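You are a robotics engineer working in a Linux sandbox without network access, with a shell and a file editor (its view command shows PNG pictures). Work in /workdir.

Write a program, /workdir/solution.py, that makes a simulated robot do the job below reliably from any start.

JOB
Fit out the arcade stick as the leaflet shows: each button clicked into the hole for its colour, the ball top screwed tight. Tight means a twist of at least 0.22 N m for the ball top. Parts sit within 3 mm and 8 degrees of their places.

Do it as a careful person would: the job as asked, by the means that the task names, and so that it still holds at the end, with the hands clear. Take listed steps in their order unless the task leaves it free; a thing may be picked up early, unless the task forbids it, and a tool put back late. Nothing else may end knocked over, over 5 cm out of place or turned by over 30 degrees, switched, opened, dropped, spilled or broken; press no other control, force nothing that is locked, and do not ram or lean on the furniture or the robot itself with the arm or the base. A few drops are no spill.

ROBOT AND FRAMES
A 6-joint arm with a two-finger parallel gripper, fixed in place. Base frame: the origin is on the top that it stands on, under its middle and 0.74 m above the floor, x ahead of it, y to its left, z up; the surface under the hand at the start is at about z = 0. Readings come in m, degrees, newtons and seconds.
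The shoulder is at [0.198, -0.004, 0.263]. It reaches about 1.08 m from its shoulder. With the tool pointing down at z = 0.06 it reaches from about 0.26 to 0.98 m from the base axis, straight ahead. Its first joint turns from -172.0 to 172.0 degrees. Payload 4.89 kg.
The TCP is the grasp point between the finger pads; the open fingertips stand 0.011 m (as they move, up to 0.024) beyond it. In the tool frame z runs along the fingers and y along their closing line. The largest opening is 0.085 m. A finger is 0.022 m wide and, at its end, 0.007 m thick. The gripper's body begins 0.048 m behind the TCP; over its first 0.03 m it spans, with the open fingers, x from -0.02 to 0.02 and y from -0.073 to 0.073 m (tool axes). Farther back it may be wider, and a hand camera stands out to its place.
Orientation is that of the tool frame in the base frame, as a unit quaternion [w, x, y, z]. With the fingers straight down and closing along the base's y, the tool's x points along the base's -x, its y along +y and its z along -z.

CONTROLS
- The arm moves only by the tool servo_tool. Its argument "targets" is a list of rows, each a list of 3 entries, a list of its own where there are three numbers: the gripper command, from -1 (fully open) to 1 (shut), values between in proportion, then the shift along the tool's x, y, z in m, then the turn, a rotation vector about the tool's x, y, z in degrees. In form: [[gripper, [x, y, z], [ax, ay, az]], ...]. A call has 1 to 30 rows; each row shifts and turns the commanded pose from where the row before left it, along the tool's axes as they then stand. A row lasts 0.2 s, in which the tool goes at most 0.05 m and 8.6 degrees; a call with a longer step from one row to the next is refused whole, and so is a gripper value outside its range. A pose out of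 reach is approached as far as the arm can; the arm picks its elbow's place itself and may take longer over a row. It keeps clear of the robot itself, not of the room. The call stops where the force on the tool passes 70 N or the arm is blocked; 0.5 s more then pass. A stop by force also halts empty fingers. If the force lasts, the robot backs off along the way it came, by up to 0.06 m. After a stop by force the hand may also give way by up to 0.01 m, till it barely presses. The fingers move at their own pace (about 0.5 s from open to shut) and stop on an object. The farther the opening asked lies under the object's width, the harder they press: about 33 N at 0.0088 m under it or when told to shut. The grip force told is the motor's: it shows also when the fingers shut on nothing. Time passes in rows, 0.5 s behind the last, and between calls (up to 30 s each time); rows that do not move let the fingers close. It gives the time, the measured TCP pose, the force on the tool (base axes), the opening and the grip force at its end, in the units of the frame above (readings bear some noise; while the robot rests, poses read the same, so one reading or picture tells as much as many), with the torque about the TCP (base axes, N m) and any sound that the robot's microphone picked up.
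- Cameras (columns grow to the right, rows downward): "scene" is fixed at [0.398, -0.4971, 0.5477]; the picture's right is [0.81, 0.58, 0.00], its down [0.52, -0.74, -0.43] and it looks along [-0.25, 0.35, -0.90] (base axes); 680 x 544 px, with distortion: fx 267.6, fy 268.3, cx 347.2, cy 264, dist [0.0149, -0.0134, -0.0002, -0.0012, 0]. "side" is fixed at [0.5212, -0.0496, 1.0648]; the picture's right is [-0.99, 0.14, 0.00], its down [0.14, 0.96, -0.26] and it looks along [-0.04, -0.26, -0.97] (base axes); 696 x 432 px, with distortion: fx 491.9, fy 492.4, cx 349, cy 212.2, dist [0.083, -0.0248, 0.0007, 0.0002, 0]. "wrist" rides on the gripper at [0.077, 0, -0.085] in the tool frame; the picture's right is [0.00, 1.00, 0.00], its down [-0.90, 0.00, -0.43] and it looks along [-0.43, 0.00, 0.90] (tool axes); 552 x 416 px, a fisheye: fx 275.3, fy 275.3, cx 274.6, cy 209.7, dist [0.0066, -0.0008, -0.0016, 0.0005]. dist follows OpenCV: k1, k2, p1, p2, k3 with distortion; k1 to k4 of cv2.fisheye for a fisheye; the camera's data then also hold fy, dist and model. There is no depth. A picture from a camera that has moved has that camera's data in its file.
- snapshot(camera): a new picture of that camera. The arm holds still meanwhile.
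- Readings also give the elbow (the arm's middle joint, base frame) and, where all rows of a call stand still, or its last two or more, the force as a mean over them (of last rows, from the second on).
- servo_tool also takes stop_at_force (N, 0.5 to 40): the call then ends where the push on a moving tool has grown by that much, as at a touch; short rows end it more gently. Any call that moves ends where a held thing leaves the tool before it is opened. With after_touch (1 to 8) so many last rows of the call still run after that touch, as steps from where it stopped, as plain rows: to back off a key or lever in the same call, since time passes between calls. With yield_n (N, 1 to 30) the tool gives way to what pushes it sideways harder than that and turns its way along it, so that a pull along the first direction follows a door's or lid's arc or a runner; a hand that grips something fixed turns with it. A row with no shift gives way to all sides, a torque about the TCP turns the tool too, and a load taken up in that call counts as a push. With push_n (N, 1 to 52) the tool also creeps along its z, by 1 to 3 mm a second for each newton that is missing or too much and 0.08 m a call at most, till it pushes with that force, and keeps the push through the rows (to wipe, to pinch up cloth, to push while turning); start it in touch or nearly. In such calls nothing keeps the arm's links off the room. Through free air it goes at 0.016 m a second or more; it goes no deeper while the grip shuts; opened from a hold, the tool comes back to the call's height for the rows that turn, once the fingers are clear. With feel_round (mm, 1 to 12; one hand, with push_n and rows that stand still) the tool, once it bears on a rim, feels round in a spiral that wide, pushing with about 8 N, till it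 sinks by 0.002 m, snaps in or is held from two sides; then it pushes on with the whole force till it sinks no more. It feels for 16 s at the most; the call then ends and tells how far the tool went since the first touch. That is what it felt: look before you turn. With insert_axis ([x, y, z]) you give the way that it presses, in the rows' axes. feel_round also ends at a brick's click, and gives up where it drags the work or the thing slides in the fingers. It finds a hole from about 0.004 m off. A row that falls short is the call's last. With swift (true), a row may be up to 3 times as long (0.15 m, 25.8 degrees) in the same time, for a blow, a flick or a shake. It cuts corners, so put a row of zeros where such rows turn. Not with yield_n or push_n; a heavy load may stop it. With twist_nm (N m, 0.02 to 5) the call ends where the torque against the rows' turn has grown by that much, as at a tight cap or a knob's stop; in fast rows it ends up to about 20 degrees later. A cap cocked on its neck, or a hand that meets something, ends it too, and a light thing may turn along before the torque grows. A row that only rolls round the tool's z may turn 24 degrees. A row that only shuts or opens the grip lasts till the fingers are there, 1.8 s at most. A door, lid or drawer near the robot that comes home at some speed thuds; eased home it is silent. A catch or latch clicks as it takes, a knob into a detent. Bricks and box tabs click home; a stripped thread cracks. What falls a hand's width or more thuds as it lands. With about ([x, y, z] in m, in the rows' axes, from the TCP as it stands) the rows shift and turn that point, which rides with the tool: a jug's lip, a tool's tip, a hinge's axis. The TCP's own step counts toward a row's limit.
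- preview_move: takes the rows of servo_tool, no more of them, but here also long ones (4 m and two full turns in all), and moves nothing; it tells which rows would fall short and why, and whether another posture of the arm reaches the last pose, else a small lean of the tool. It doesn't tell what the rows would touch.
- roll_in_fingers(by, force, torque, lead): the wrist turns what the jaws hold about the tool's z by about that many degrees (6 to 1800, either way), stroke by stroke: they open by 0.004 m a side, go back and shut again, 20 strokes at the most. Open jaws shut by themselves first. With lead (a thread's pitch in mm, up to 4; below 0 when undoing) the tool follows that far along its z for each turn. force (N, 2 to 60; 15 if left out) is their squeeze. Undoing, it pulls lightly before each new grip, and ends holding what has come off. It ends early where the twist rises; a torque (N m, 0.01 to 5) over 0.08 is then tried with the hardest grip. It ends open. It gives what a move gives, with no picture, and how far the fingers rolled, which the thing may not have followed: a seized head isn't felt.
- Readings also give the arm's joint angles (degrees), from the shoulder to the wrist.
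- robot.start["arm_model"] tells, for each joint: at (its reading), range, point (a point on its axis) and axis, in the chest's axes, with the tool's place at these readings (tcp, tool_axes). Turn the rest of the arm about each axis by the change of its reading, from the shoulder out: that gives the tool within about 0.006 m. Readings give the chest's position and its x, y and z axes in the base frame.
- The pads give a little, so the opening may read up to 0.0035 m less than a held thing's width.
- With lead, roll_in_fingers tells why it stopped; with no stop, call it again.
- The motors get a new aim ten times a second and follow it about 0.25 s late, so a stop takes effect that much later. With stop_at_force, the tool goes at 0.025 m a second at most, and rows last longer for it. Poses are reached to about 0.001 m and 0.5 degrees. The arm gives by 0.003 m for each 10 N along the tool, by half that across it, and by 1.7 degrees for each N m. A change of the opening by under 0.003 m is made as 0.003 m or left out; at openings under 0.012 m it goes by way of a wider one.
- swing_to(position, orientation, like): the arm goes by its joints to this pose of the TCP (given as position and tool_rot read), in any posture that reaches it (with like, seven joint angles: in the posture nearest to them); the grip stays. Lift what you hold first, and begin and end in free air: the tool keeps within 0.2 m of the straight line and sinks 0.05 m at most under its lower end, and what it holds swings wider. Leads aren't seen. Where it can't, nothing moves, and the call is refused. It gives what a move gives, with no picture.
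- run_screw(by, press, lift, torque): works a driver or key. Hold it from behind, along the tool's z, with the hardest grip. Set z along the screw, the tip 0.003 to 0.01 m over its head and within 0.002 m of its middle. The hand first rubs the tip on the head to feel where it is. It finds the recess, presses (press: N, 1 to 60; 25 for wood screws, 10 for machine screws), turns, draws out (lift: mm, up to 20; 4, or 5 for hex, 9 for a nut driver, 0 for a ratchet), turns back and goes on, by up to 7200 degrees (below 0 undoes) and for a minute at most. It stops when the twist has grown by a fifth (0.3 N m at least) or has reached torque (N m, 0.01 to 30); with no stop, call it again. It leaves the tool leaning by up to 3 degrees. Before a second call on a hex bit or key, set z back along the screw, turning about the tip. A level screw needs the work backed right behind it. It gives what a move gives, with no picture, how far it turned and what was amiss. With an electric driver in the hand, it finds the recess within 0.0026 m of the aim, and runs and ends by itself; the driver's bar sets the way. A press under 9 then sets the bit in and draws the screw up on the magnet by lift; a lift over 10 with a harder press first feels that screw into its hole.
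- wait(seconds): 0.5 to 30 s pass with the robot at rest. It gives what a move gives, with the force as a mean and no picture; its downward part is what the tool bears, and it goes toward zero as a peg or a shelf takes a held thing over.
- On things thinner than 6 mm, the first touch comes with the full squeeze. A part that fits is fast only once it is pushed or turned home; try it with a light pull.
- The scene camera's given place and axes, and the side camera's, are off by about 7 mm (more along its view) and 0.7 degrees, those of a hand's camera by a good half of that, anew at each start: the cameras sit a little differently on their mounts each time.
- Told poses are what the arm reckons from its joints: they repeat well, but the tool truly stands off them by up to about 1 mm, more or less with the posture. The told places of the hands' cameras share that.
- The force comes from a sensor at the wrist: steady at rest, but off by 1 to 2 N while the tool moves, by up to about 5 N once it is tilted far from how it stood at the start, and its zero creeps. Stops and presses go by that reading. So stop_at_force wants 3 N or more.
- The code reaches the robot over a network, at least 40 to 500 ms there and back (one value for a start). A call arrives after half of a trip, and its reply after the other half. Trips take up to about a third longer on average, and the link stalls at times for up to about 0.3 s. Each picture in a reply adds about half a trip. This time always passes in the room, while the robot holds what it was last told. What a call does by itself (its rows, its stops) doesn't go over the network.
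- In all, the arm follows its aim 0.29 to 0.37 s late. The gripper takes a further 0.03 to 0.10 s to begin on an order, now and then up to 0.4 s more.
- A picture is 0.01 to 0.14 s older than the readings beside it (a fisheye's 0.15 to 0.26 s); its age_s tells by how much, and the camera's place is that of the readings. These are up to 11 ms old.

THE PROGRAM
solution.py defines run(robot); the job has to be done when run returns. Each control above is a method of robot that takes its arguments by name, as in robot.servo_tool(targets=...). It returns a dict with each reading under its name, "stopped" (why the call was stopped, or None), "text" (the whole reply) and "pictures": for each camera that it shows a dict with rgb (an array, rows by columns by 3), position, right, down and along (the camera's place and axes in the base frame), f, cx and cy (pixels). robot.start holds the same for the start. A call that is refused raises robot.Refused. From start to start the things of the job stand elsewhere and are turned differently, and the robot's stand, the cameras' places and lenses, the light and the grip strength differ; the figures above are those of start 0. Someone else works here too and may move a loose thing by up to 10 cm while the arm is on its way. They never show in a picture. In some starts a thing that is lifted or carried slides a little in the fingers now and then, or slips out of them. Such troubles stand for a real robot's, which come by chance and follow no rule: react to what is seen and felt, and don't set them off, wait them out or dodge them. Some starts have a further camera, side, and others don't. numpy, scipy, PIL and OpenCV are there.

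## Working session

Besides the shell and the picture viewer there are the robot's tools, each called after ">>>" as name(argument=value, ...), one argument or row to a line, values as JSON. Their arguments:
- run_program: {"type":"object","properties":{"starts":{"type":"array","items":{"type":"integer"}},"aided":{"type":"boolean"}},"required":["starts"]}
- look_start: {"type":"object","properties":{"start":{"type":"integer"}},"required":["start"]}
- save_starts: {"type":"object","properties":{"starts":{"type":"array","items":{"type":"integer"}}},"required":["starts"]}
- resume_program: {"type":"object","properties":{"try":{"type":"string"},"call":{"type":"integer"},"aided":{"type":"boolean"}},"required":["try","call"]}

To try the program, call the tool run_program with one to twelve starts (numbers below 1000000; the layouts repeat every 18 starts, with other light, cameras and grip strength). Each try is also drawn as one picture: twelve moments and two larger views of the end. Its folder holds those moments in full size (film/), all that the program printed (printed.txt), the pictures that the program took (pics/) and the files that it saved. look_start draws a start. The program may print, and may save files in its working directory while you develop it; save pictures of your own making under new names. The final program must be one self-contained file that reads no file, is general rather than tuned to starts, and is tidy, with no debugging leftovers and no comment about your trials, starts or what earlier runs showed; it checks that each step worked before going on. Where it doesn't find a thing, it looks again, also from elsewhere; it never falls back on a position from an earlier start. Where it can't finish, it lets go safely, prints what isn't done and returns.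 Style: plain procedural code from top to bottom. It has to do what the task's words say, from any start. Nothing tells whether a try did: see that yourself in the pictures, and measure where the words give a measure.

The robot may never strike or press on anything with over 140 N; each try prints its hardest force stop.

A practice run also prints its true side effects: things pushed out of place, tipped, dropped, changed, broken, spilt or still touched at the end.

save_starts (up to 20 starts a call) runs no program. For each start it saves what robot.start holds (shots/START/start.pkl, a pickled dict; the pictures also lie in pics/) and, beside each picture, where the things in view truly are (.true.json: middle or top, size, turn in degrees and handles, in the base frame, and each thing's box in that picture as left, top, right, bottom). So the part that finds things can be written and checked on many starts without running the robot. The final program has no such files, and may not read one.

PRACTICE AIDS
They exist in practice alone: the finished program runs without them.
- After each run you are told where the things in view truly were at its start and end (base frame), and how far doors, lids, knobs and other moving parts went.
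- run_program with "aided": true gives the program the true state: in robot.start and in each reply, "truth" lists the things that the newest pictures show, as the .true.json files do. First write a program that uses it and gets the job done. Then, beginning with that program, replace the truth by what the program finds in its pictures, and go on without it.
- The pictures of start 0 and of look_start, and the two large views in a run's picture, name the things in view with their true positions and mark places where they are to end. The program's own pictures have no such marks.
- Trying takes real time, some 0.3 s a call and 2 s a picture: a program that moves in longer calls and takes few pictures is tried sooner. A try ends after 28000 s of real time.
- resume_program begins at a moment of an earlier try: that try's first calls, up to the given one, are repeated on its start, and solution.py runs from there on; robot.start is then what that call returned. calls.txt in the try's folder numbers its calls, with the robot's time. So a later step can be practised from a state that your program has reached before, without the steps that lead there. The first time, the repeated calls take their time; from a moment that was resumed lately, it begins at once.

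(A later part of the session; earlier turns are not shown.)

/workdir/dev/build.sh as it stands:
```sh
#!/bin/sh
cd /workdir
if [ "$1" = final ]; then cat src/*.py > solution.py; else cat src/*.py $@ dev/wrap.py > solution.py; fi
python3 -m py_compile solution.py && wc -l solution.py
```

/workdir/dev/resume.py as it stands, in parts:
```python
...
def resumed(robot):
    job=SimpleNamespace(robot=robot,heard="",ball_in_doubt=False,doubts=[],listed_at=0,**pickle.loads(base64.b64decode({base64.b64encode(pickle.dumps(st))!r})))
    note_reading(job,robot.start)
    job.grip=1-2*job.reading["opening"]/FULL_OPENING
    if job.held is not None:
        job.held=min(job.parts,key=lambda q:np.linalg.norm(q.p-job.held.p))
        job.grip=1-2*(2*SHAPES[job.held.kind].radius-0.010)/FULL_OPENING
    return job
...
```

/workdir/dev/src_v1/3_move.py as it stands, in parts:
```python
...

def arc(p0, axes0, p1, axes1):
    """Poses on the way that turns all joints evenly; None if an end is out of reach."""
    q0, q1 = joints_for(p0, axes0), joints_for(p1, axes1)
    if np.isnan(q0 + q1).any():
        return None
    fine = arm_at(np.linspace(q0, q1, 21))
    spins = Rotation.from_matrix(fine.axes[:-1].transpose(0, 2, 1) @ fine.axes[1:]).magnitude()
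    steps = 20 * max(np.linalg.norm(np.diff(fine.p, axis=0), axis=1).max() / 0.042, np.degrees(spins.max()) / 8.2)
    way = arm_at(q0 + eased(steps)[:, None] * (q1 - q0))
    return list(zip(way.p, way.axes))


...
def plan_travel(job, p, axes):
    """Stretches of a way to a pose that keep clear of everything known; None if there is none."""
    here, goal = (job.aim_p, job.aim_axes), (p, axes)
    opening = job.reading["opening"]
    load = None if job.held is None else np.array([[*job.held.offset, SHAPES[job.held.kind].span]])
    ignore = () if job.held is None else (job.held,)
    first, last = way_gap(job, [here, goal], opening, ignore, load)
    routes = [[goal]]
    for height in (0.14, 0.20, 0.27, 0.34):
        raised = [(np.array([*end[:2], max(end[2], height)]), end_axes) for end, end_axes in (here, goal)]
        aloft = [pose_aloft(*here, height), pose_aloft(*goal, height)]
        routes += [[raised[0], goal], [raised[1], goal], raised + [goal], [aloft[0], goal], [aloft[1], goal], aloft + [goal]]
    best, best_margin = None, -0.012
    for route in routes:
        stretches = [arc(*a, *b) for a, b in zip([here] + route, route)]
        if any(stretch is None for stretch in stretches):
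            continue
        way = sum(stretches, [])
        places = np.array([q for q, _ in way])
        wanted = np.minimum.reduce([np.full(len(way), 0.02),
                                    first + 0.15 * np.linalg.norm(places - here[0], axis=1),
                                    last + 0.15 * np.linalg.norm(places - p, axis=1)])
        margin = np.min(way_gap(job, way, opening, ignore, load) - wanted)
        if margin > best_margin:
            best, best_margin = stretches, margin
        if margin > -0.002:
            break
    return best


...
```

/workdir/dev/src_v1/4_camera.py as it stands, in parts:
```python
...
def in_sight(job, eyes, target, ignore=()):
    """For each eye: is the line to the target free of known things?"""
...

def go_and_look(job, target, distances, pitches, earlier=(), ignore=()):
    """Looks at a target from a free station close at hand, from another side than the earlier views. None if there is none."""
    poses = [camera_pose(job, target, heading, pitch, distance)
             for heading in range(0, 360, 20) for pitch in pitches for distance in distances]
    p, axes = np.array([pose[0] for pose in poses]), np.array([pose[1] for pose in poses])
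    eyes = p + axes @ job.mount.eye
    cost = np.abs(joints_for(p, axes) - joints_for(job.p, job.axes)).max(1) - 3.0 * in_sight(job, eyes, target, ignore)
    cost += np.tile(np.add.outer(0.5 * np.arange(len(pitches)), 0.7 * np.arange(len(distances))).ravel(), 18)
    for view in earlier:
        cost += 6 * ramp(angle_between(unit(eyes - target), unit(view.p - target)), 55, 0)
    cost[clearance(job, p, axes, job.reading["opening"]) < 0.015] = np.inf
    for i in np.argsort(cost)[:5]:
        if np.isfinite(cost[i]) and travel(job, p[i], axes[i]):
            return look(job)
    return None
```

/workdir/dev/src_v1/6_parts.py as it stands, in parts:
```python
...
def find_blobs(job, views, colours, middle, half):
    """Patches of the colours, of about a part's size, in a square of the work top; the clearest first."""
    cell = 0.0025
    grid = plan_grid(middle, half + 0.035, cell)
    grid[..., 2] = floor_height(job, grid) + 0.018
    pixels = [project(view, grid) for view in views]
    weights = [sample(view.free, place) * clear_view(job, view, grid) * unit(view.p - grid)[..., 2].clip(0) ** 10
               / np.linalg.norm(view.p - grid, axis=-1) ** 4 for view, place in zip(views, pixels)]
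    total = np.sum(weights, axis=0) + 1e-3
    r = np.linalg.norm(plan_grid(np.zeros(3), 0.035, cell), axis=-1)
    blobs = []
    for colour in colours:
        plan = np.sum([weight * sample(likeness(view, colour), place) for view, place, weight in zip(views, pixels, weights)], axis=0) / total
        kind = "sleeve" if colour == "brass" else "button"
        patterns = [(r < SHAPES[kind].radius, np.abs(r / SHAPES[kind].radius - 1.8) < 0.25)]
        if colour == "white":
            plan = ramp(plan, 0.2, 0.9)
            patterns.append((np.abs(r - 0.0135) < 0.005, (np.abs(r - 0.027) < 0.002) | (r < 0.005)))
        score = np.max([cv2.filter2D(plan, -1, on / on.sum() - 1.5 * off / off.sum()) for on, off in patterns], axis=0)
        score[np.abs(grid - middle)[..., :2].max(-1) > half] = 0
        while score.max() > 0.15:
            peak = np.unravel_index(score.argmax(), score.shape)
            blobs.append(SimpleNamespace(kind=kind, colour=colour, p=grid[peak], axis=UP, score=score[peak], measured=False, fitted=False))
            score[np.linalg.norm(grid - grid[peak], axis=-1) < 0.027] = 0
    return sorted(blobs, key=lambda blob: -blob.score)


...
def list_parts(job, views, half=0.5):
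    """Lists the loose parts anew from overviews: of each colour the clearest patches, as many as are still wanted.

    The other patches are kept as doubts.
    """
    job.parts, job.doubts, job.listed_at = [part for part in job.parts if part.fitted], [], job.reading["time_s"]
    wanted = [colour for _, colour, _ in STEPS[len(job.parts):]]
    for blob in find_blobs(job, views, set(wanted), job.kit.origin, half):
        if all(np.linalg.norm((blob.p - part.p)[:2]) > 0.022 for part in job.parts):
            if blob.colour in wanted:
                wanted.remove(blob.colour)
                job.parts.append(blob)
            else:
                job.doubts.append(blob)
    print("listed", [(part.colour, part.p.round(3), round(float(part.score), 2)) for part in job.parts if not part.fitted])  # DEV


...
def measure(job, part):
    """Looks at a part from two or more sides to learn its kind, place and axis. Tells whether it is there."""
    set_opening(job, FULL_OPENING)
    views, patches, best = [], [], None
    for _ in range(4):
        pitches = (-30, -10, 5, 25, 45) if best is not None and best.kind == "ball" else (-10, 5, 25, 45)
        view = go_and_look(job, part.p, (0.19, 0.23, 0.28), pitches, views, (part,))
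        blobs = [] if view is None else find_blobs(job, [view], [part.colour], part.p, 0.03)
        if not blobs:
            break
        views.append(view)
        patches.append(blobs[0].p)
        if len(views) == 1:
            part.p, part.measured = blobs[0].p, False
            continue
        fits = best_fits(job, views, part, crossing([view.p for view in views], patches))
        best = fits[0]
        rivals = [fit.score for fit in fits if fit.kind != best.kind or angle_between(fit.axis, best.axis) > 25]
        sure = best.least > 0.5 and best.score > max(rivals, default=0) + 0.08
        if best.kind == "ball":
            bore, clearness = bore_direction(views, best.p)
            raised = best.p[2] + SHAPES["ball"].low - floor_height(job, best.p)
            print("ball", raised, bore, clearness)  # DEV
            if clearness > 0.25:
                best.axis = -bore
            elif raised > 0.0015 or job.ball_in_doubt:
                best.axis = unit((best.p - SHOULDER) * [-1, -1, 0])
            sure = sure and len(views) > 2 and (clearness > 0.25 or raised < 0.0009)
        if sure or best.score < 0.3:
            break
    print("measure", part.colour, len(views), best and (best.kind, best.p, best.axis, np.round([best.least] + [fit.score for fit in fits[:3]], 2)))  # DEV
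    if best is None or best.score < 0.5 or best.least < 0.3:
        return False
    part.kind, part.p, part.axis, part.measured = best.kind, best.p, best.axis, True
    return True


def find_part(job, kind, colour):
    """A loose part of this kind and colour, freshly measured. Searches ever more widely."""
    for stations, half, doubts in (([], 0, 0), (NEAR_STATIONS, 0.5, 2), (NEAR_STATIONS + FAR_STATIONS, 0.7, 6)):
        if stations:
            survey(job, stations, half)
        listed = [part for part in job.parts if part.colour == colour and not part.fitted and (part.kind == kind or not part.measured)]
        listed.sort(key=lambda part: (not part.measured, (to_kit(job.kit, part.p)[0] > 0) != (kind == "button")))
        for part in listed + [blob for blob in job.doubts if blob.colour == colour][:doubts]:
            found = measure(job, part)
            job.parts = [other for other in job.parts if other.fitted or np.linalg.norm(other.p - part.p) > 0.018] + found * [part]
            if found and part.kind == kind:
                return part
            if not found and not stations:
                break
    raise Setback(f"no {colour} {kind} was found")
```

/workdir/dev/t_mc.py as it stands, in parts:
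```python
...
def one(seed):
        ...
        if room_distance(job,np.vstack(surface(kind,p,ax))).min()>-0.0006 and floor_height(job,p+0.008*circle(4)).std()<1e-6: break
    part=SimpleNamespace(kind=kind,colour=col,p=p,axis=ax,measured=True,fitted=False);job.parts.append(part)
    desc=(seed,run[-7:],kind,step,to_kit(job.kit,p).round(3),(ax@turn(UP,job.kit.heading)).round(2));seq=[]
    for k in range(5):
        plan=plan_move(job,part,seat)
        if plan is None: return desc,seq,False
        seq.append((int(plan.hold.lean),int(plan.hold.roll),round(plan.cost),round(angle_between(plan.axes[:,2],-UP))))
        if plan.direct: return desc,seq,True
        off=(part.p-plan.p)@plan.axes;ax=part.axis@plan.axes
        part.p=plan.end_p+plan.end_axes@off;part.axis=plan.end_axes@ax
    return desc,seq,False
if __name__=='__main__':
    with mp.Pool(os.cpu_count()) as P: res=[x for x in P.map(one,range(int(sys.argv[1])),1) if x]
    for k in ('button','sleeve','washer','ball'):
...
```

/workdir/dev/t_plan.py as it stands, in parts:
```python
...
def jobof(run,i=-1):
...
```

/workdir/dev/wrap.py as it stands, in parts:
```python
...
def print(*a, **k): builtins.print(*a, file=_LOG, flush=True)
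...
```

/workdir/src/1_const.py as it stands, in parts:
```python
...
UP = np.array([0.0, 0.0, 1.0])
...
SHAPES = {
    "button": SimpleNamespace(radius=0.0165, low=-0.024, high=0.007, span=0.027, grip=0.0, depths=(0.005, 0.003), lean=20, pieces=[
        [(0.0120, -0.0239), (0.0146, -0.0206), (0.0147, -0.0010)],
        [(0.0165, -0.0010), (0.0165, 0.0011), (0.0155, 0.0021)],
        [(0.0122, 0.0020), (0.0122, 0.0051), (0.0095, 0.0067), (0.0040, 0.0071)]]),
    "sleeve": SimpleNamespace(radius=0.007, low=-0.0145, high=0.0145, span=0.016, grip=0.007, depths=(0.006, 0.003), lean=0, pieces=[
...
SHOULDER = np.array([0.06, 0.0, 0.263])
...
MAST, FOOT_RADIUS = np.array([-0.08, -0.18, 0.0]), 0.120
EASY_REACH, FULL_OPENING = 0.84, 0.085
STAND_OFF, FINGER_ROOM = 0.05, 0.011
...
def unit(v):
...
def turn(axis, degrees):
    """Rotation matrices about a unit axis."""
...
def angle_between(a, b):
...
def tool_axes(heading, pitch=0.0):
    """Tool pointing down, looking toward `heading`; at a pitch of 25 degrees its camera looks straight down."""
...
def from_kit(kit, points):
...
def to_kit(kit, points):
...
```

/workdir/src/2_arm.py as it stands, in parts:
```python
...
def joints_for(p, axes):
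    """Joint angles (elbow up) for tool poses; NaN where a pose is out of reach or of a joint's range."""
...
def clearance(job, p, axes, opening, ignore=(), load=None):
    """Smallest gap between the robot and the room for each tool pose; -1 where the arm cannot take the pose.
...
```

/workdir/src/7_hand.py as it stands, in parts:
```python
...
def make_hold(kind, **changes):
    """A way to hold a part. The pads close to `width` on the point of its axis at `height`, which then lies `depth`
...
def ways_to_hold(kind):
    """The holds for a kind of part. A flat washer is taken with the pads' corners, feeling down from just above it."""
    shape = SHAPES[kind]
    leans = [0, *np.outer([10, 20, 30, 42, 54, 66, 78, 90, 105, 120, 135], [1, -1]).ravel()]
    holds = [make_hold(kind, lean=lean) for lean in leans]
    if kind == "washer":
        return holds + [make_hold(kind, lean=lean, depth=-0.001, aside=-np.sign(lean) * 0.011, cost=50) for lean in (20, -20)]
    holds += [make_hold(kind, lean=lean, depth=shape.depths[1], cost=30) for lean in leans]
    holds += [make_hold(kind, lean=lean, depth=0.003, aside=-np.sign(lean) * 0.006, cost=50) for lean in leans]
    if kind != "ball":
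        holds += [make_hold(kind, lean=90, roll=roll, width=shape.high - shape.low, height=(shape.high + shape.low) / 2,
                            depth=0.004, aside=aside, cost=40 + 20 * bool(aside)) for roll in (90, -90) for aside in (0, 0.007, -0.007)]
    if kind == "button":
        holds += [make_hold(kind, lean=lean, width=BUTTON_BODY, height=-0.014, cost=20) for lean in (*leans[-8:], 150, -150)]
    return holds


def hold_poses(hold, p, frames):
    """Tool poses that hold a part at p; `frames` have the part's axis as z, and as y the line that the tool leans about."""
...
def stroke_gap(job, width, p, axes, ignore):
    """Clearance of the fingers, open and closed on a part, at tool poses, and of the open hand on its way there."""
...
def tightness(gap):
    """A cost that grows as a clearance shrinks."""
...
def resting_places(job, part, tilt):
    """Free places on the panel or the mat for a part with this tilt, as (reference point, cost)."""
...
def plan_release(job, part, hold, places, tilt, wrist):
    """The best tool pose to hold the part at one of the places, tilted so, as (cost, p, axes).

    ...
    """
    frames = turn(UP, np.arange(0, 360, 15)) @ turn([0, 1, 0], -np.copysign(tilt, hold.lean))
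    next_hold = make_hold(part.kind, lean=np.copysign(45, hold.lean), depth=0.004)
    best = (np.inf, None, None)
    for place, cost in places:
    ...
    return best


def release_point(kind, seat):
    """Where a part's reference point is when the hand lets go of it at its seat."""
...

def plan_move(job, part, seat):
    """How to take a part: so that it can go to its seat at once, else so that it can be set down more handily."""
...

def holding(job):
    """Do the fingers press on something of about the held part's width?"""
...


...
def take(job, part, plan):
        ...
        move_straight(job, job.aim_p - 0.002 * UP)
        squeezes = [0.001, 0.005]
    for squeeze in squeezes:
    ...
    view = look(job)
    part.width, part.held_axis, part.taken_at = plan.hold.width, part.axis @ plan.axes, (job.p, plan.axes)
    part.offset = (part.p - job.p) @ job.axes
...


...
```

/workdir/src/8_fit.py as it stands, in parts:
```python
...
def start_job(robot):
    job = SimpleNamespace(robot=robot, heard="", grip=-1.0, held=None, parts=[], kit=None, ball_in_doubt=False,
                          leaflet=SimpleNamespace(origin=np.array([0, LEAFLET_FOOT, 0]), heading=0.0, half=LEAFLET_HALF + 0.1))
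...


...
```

```bash
cd /workdir && cat > dev/t_slv2.py <<'E'
from t_plan import *
job=jobof('/workdir/runs/020_start61',-8)
job.parts=[q for q in job.parts if q.fitted and q.kind=='button']
for loc,axk in (([-0.25,0.0+0.06,0.015],[1,0,0]),([-0.25,-0.06,0.015],[0,-1,0]),([0.25,0,0.015],[0,-1,0])):
    part=SimpleNamespace(kind='sleeve',colour='brass',p=from_kit(job.kit,loc),axis=turn(UP,job.kit.heading)@axk,measured=True,fitted=False)
    level=unit(np.cross(UP,part.axis+1e-6))
    frames=np.column_stack([np.cross(level,part.axis),level,part.axis])@turn(UP,np.arange(0,360,10))
    print(loc)
    for hold in ways_to_hold('sleeve'):
        if not 30<abs(hold.lean)<80: continue
        p,axes=hold_poses(hold,part.p,frames)
        t=angle_between(axes[...,2],-UP);ok=t<80
        if ok.any():
            g=stroke_gap(job,hold.width,p[ok],axes[ok],(part,))
            print(hold.lean,hold.depth,hold.aside,(g.max()*1e3).round(1),t[ok][g.argmax()].round(),round(plan_release(job,part,hold,resting_places(job,part,0),0,0)[0],1))
E
dev/py dev/t_slv2.py
```

```text
[-0.25, 0.06, 0.015]
42 0.006 0 -48.0 48.0 22.9
-42 0.006 0 -18.3 51.0 22.2
54 0.006 0 -17.6 36.0 37.6
-54 0.006 0 -3.5 36.0 47.6
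66 0.006 0 -2.3 24.0 56.3
-66 0.006 0 -2.3 24.0 inf
78 0.006 0 -0.8 12.0 inf
-78 0.006 0 -0.8 12.0 inf
42 0.003 0 -46.0 48.0 22.9
-42 0.003 0 -16.2 51.0 22.2
54 0.003 0 -15.2 36.0 37.5
-54 0.003 0 -1.1 36.0 47.6
66 0.003 0 0.4 24.0 56.5
-66 0.003 0 0.4 24.0 inf
78 0.003 0 2.2 12.0 inf
-78 0.003 0 2.2 12.0 inf
42 0.003 -0.006 -50.5 48.0 22.9
-42 0.003 0.006 -20.2 51.0 22.2
54 0.003 -0.006 -18.7 36.0 34.4
-54 0.003 0.006 -4.6 36.0 46.8
66 0.003 -0.006 -2.1 24.0 56.2
-66 0.003 0.006 -2.1 24.0 inf
78 0.003 -0.006 -1.3 16.0 97.9
-78 0.003 0.006 -1.3 16.0 inf
[-0.25, -0.06, 0.015]
42 0.006 0 -4.4 48.0 22.8
-42 0.006 0 -4.4 48.0 21.1
54 0.006 0 -3.5 36.0 37.3
-54 0.006 0 -3.5 36.0 46.6
66 0.006 0 -2.3 24.0 56.3
-66 0.006 0 -2.3 24.0 inf
78 0.006 0 -0.8 12.0 inf
-78 0.006 0 -0.8 12.0 inf
42 0.003 0 -2.4 48.0 22.8
-42 0.003 0 -2.4 48.0 21.1
54 0.003 0 -1.1 36.0 37.3
-54 0.003 0 -1.1 36.0 46.6
66 0.003 0 0.4 24.0 56.4
-66 0.003 0 0.4 24.0 inf
78 0.003 0 1.7 12.0 inf
-78 0.003 0 1.7 12.0 inf
42 0.003 -0.006 -6.8 48.0 22.8
-42 0.003 0.006 -6.8 48.0 21.1
54 0.003 -0.006 -4.6 36.0 34.3
-54 0.003 0.006 -4.6 36.0 46.5
66 0.003 -0.006 -2.0 24.0 56.2
-66 0.003 0.006 -2.0 24.0 inf
78 0.003 -0.006 0.9 12.0 98.1
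-78 0.003 0.006 0.9 12.0 inf
[0.25, 0, 0.015]
42 0.006 0 -8.2 51.0 18.3
-42 0.006 0 -8.2 51.0 28.1
54 0.006 0 -3.5 36.0 30.8
-54 0.006 0 -3.5 36.0 43.2
66 0.006 0 -2.3 24.0 48.3
-66 0.006 0 -2.3 24.0 inf
78 0.006 0 -0.8 12.0 inf
-78 0.006 0 -0.8 12.0 inf
42 0.003 0 -6.3 51.0 18.3
-42 0.003 0 -6.3 51.0 28.1
54 0.003 0 -1.1 36.0 30.8
-54 0.003 0 -1.1 36.0 43.2
66 0.003 0 0.4 24.0 48.0
-66 0.003 0 0.4 24.0 inf
78 0.003 0 2.2 12.0 inf
-78 0.003 0 2.2 12.0 inf
42 0.003 -0.006 -9.5 51.0 18.3
-42 0.003 0.006 -9.5 51.0 27.8
54 0.003 -0.006 -4.6 36.0 29.8
-54 0.003 0.006 -4.6 36.0 41.8
66 0.003 -0.006 -2.0 24.0 48.1
-66 0.003 0.006 -2.0 24.0 inf
78 0.003 -0.006 0.9 12.0 93.8
-78 0.003 0.006 0.9 12.0 inf
```

```bash
cd /workdir && python3 - <<'E'
def sub(f,a,b):
    s=open(f).read(); assert s.count(a)==1,(f,a,s.count(a)); open(f,'w').write(s.replace(a,b))
f='src/7_hand.py'
sub(f,"depth=0.003, aside=-np.sign(lean) * 0.006, cost=50) for lean in leans]","depth=0.003, aside=aside, cost=50) for lean in leans for aside in (0.006, -0.006)]")
sub(f,"next_hold = make_hold(part.kind, lean=np.copysign(45, hold.lean), depth=0.004)","next_hold = make_hold(part.kind, lean=np.copysign(45, hold.lean), depth=0.003, aside=np.copysign(0.006, hold.lean))")
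E
dev/py dev/t_slv2.py | tail -16
cat > dev/t_x.py <<'E'
from t_plan import *
job=jobof('/workdir/runs/021_start68');job.parts=[q for q in job.parts if q.fitted]
p=np.array([0.139,0.034,0.016])
for tilt in (40,50,60,70,80):
    for hd in (150,180,210):
      for sgn in (1,-1):
        # tool pointing toward heading hd
        axes=turn(UP,hd)@turn([0,1,0],-tilt)@tool_axes(0 if sgn>0 else 180)
        tcp=p-axes[:,2]*0.019
        print(tilt,hd,sgn,axes[:,2].round(2),axes[2,0].round(2),np.degrees(joints_for(tcp,axes)).round(),clearance(job,tcp,axes,0.033).round(4),clearance(job,tcp,axes,0.0).round(4))
E
dev/py dev/t_x.py
```

```text
42 0.003 0.006 -2.1 51.0 18.2
42 0.003 -0.006 -9.5 51.0 18.3
-42 0.003 0.006 -9.5 51.0 27.8
-42 0.003 -0.006 -2.1 51.0 28.1
54 0.003 0.006 2.4 36.0 34.6
54 0.003 -0.006 -4.6 36.0 29.8
-54 0.003 0.006 -4.6 36.0 41.8
-54 0.003 -0.006 2.4 36.0 47.0
66 0.003 0.006 2.9 24.0 57.6
66 0.003 -0.006 -2.0 24.0 48.1
-66 0.003 0.006 -2.0 24.0 inf
-66 0.003 -0.006 2.9 24.0 inf
78 0.003 0.006 3.4 12.0 inf
78 0.003 -0.006 0.9 12.0 93.8
-78 0.003 0.006 0.9 12.0 inf
-78 0.003 -0.006 3.4 12.0 inf
40 150 1 [-0.56  0.32 -0.77] -0.64 [-48.  17. 165. 143. 102. 166.] [-1.] [-1.]
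40 150 -1 [-0.56  0.32 -0.77] 0.64 [-48.  17. 165. 143. 102. -14.] [-1.] [-1.]
40 180 1 [-0.64  0.   -0.77] -0.64 [-25.  17. 162. 142. 106. 161.] [-1.] [-1.]
40 180 -1 [-0.64  0.   -0.77] 0.64 [-25.  17. 162. 142. 106. -19.] [-1.] [-1.]
40 210 1 [-0.56 -0.32 -0.77] -0.64 [ -4.  19. 162. 146. 111. 152.] [-1.] [-1.]
40 210 -1 [-0.56 -0.32 -0.77] 0.64 [ -4.  19. 162. 146. 111. -28.] [-1.] [-1.]
50 150 1 [-0.66  0.38 -0.64] -0.77 [-46.  24. 158. 133. 102. 170.] [-1.] [-1.]
50 150 -1 [-0.66  0.38 -0.64] 0.77 [-46.  24. 158. 133. 102. -10.] [-0.0158] [-0.0133]
50 180 1 [-0.77  0.   -0.64] -0.77 [-22.  24. 155. 131. 106. 166.] [0.0001] [0.0006]
50 180 -1 [-0.77  0.   -0.64] 0.77 [-22.  24. 155. 131. 106. -14.] [0.0001] [0.0006]
50 210 1 [-0.66 -0.38 -0.64] -0.77 [ -0.  25. 155. 134. 113. 160.] [-0.0158] [-0.0133]
50 210 -1 [-0.66 -0.38 -0.64] 0.77 [ -0.  25. 155. 134. 113. -20.] [-0.0158] [-0.0133]
60 150 1 [-0.75  0.43 -0.5 ] -0.87 [-44.  32. 151. 124. 102. 173.] [-1.] [-1.]
60 150 -1 [-0.75  0.43 -0.5 ] 0.87 [-44.  32. 151. 124. 102.  -7.] [-0.0072] [-0.0047]
60 180 1 [-0.87  0.   -0.5 ] -0.87 [-20.  32. 148. 122. 107. 170.] [-1.] [-1.]
60 180 -1 [-0.87  0.   -0.5 ] 0.87 [-20.  32. 148. 122. 107. -10.] [0.0053] [0.0048]
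60 210 1 [-0.75 -0.43 -0.5 ] -0.87 [  3.  32. 148. 123. 113. 166.] [-0.0179] [-0.0179]
60 210 -1 [-0.75 -0.43 -0.5 ] 0.87 [  3.  32. 148. 123. 113. -14.] [-0.0072] [-0.0047]
70 150 1 [-0.81  0.47 -0.34] -0.94 [-43.  40. 145. 115. 102. 175.] [-1.] [-1.]
70 150 -1 [-0.81  0.47 -0.34] 0.94 [-43.  40. 145. 115. 102.  -5.] [0.0018] [0.0018]
70 180 1 [-0.94  0.   -0.34] -0.94 [-18.  40. 142. 112. 107. 174.] [-1.] [-1.]
70 180 -1 [-0.94  0.   -0.34] 0.94 [-18.  40. 142. 112. 107.  -6.] [0.0018] [0.0018]
70 210 1 [-0.81 -0.47 -0.34] -0.94 [  4.  40. 141. 113. 114. 171.] [-1.] [-1.]
70 210 -1 [-0.81 -0.47 -0.34] 0.94 [  4.  40. 141. 113. 114.  -9.] [0.0018] [0.0018]
80 150 1 [-0.85  0.49 -0.17] -0.98 [-42.  48. 139. 107. 102. 178.] [-1.] [-1.]
80 150 -1 [-0.85  0.49 -0.17] 0.98 [-42.  48. 139. 107. 102.  -2.] [-0.0216] [-0.0216]
80 180 1 [-0.98  0.   -0.17] -0.98 [-18.  47. 136. 103. 107. 177.] [-1.] [-1.]
80 180 -1 [-0.98  0.   -0.17] 0.98 [-18.  47. 136. 103. 107.  -3.] [-0.0208] [-0.0208]
80 210 1 [-0.85 -0.49 -0.17] -0.98 [  5.  47. 135. 103. 114. 175.] [-1.] [-1.]
80 210 -1 [-0.85 -0.49 -0.17] 0.98 [  5.  47. 135. 103. 114.  -5.] [-0.0208] [-0.0208]
```

```bash
cd /workdir && python3 - <<'E'
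def sub(f,a,b):
    s=open(f).read(); assert s.count(a)==1,(f,a,s.count(a)); open(f,'w').write(s.replace(a,b))
f='src/7_hand.py'
s=open(f).read()
a=s.index('def plan_move'); b=s.index('def holding')
s=s[:a]+'''def grasp_options(job, part, holds, axis):
    """For each hold, the best tool pose to take a part that has this axis, as (cost, hold, axis, p, axes)."""
    level = unit(np.cross(UP, axis + 1e-6))
    frames = np.column_stack([np.cross(level, axis), level, axis]) @ turn(UP, np.arange(0, 360, 10))
    wrist = joints_for(job.p, job.axes)[5]
    options = []
    for hold in holds:
        p, axes = hold_poses(hold, part.p, frames)
        tool_tilt = angle_between(axes[..., 2], -UP)
        p, axes, tool_tilt = p[tool_tilt < 80], axes[tool_tilt < 80], tool_tilt[tool_tilt < 80]
        if len(p):
            cost = tightness(stroke_gap(job, hold.width, p, axes, (part,))) + hold.cost + 0.01 * tool_tilt ** 2 + 0.5 * abs(hold.lean)
            cost += np.nan_to_num(2 * np.abs(joints_for(p, axes)[:, 5] - wrist)) + 40 * np.abs(axes[:, 2, 1])
            options.append((cost.min(), hold, axis, p[cost.argmin()], axes[cost.argmin()]))
    return options


def plan_move(job, part, seat):
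    """How to take a part: so that it can go to its seat at once, else so that it can be set down more handily."""
    holds = ways_to_hold(part.kind)
    options = grasp_options(job, part, holds, part.axis)
    if part.kind == "sleeve" and part.axis[2] < 0.5:
        options += grasp_options(job, part, holds, -part.axis)
    lying = {"button": 84, "sleeve": 90, "washer": 0, "ball": 90}[part.kind]
    best = SimpleNamespace(cost=np.inf)
    for cost, hold, axis, p, axes in sorted(options, key=lambda option: option[0]):
        goals = [(0, [(release_point(part.kind, seat), 0)], 0)] if abs(hold.lean) <= SHAPES[part.kind].lean else []
        goals += [(60, None, 0), (250, None, lying)]
        for extra, places, tilt in goals:
            if cost + extra < best.cost and abs(hold.lean) - tilt < 80:
                more, end_p, end_axes = plan_release(job, part, hold, places or resting_places(job, part, tilt), tilt, joints_for(p, axes)[5])
                if cost + extra + more < best.cost:
                    best = SimpleNamespace(cost=cost + extra + more, hold=hold, axis=axis, p=p, axes=axes, direct=places is not None,
                                           end_p=end_p, end_axes=end_axes)
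    print("plan", part.kind, part.colour, np.round(best.cost), np.isfinite(best.cost) and (np.array(list(vars(best.hold).values())), best.direct, "tilt", angle_between(best.axes[:, 2], -UP).round(), to_kit(job.kit, best.end_p), angle_between(best.end_axes[:, 2], -UP).round()))  # DEV
    return best if np.isfinite(best.cost) else None


'''+s[b:]
open(f,'w').write(s)
sub(f,"plan.hold.width, part.axis @ plan.axes,","plan.hold.width, plan.axis @ plan.axes,")
sub(f,"squeezes = [0.001, 0.005]","squeezes = [0.001, 0.005, 0.010]")
sub(f,"next_hold = make_hold(part.kind, lean=np.copysign(45, hold.lean)","next_hold = make_hold(part.kind, lean=np.copysign(54, hold.lean)")
f='src/3_move.py'
sub(f,"def arc(p0, axes0, p1, axes1):","def arc(p0, axes0, p1, axes1, step=0.042):")
sub(f,".max() / 0.042, np.degrees",".max() / step, np.degrees")
sub(f,"stretches = [arc(*a, *b) for a, b","stretches = [arc(*a, *b, 0.042 if job.held is None else 0.028) for a, b")
f='src/4_camera.py'
sub(f,"- 3.0 * in_sight(job, eyes, target, ignore)","- 8.0 * in_sight(job, eyes, target, ignore)")
f='src/6_parts.py'
sub(f,'''    views, patches, best = [], [], None
    for _ in range(4):
        pitches = (-30, -10, 5, 25, 45) if best is not None and best.kind == "ball" else (-10, 5, 25, 45)
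        view = go_and_look(job, part.p, (0.19, 0.23, 0.28), pitches, views, (part,))
        blobs = [] if view is None else find_blobs(job, [view], [part.colour], part.p, 0.03)
        if not blobs:
            break
        views.append(view)
''','''    tried, views, patches, best = [], [], [], None
    while len(tried) < (5 if views else 1):
        pitches = (-30, -10, 5, 25, 45) if best is not None and best.kind == "ball" else (-10, 5, 25, 45, -30, 70)
        view = go_and_look(job, part.p, (0.19, 0.23, 0.28), pitches, tried, (part,))
        if view is None:
            break
        tried.append(view)
        blobs = find_blobs(job, [view], [part.colour], part.p, 0.03)
        if not blobs:
            continue
        views.append(view)
''')
sub(f,"        if sure or best.score < 0.3:","        if sure or best.score < 0.3 or len(views) == 4:")
sub(f,'''        score[np.abs(grid - middle)[..., :2].max(-1) > half] = 0
''','''        score[(np.abs(grid - middle)[..., :2].max(-1) > half) | (np.linalg.norm(grid - SHOULDER, axis=-1) > FULL_REACH)] = 0
''')
sub(f,'''    for blob in find_blobs(job, views, set(wanted), job.kit.origin, half):
''','''    blobs = find_blobs(job, views, set(wanted), job.kit.origin, half)
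    for blob in blobs:
        blob.score *= 0.7 ** sum(np.linalg.norm(blob.p - place) < 0.04 for place in job.in_vain)
    for blob in sorted(blobs, key=lambda blob: -blob.score):
''')
sub(f,'''            if not found and not stations:
                break
''','''            if not found:
                job.in_vain.append(part.p)
                if not stations:
                    break
''')
sub('src/1_const.py',"EASY_REACH, FULL_OPENING = 0.84, 0.085","EASY_REACH, FULL_REACH, FULL_OPENING = 0.84, 1.10, 0.085")
sub('src/8_fit.py',"parts=[], kit=None,","parts=[], in_vain=[], kit=None,")
sub('dev/resume.py',"doubts=[],","doubts=[],in_vain=[],offered=False,")
sub('dev/t_plan.py',"ax=part.axis@plan.axes","ax=plan.axis@plan.axes")
sub('dev/t_mc.py',"ax=part.axis@plan.axes","ax=plan.axis@plan.axes")
sub('dev/t_mc.py',"P.map(one,range(int(sys.argv[1])),1)","P.map(one,eval(sys.argv[1]),1)")
E
cd dev; time OMP_NUM_THREADS=1 ./py t_mc.py "[7,42,62,104,105,107,111,128,131,151,180,201,248,251,267,294,297]"
```

```text
button 3 fail 3 lens [3]
sleeve 11 fail 2 lens [2 0 5 4]
washer 1 fail 1 lens [1]
ball 2 fail 1 lens [1 0 0 1]
42 start55 washer 9 [-0.174  0.037  0.01 ] [0. 0. 1.] [] False
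107 start55 sleeve 8 [-0.079  0.123  0.015] [-0.5  -0.86  0.  ] [] False
111 start62 button 5 [ 0.175 -0.097  0.032] [0. 0. 1.] [] False
151 start67 button 7 [0.094 0.13  0.015] [ 0.  0. -1.] [] False
201 start61 ball 10 [-0.18  -0.032  0.026] [ 0.34 -0.69 -0.64] [] False
294 start56 sleeve 8 [-0.17   0.001  0.015] [-0.08  1.    0.  ] [] False
297 start57 button 5 [0.171 0.018 0.015] [ 0.  0. -1.] [] False
real	0m56.657s
user	1m48.691s
sys	0m0.858s
```

```bash
cd /workdir && dev/build.sh
```

```text
1437 solution.py
```

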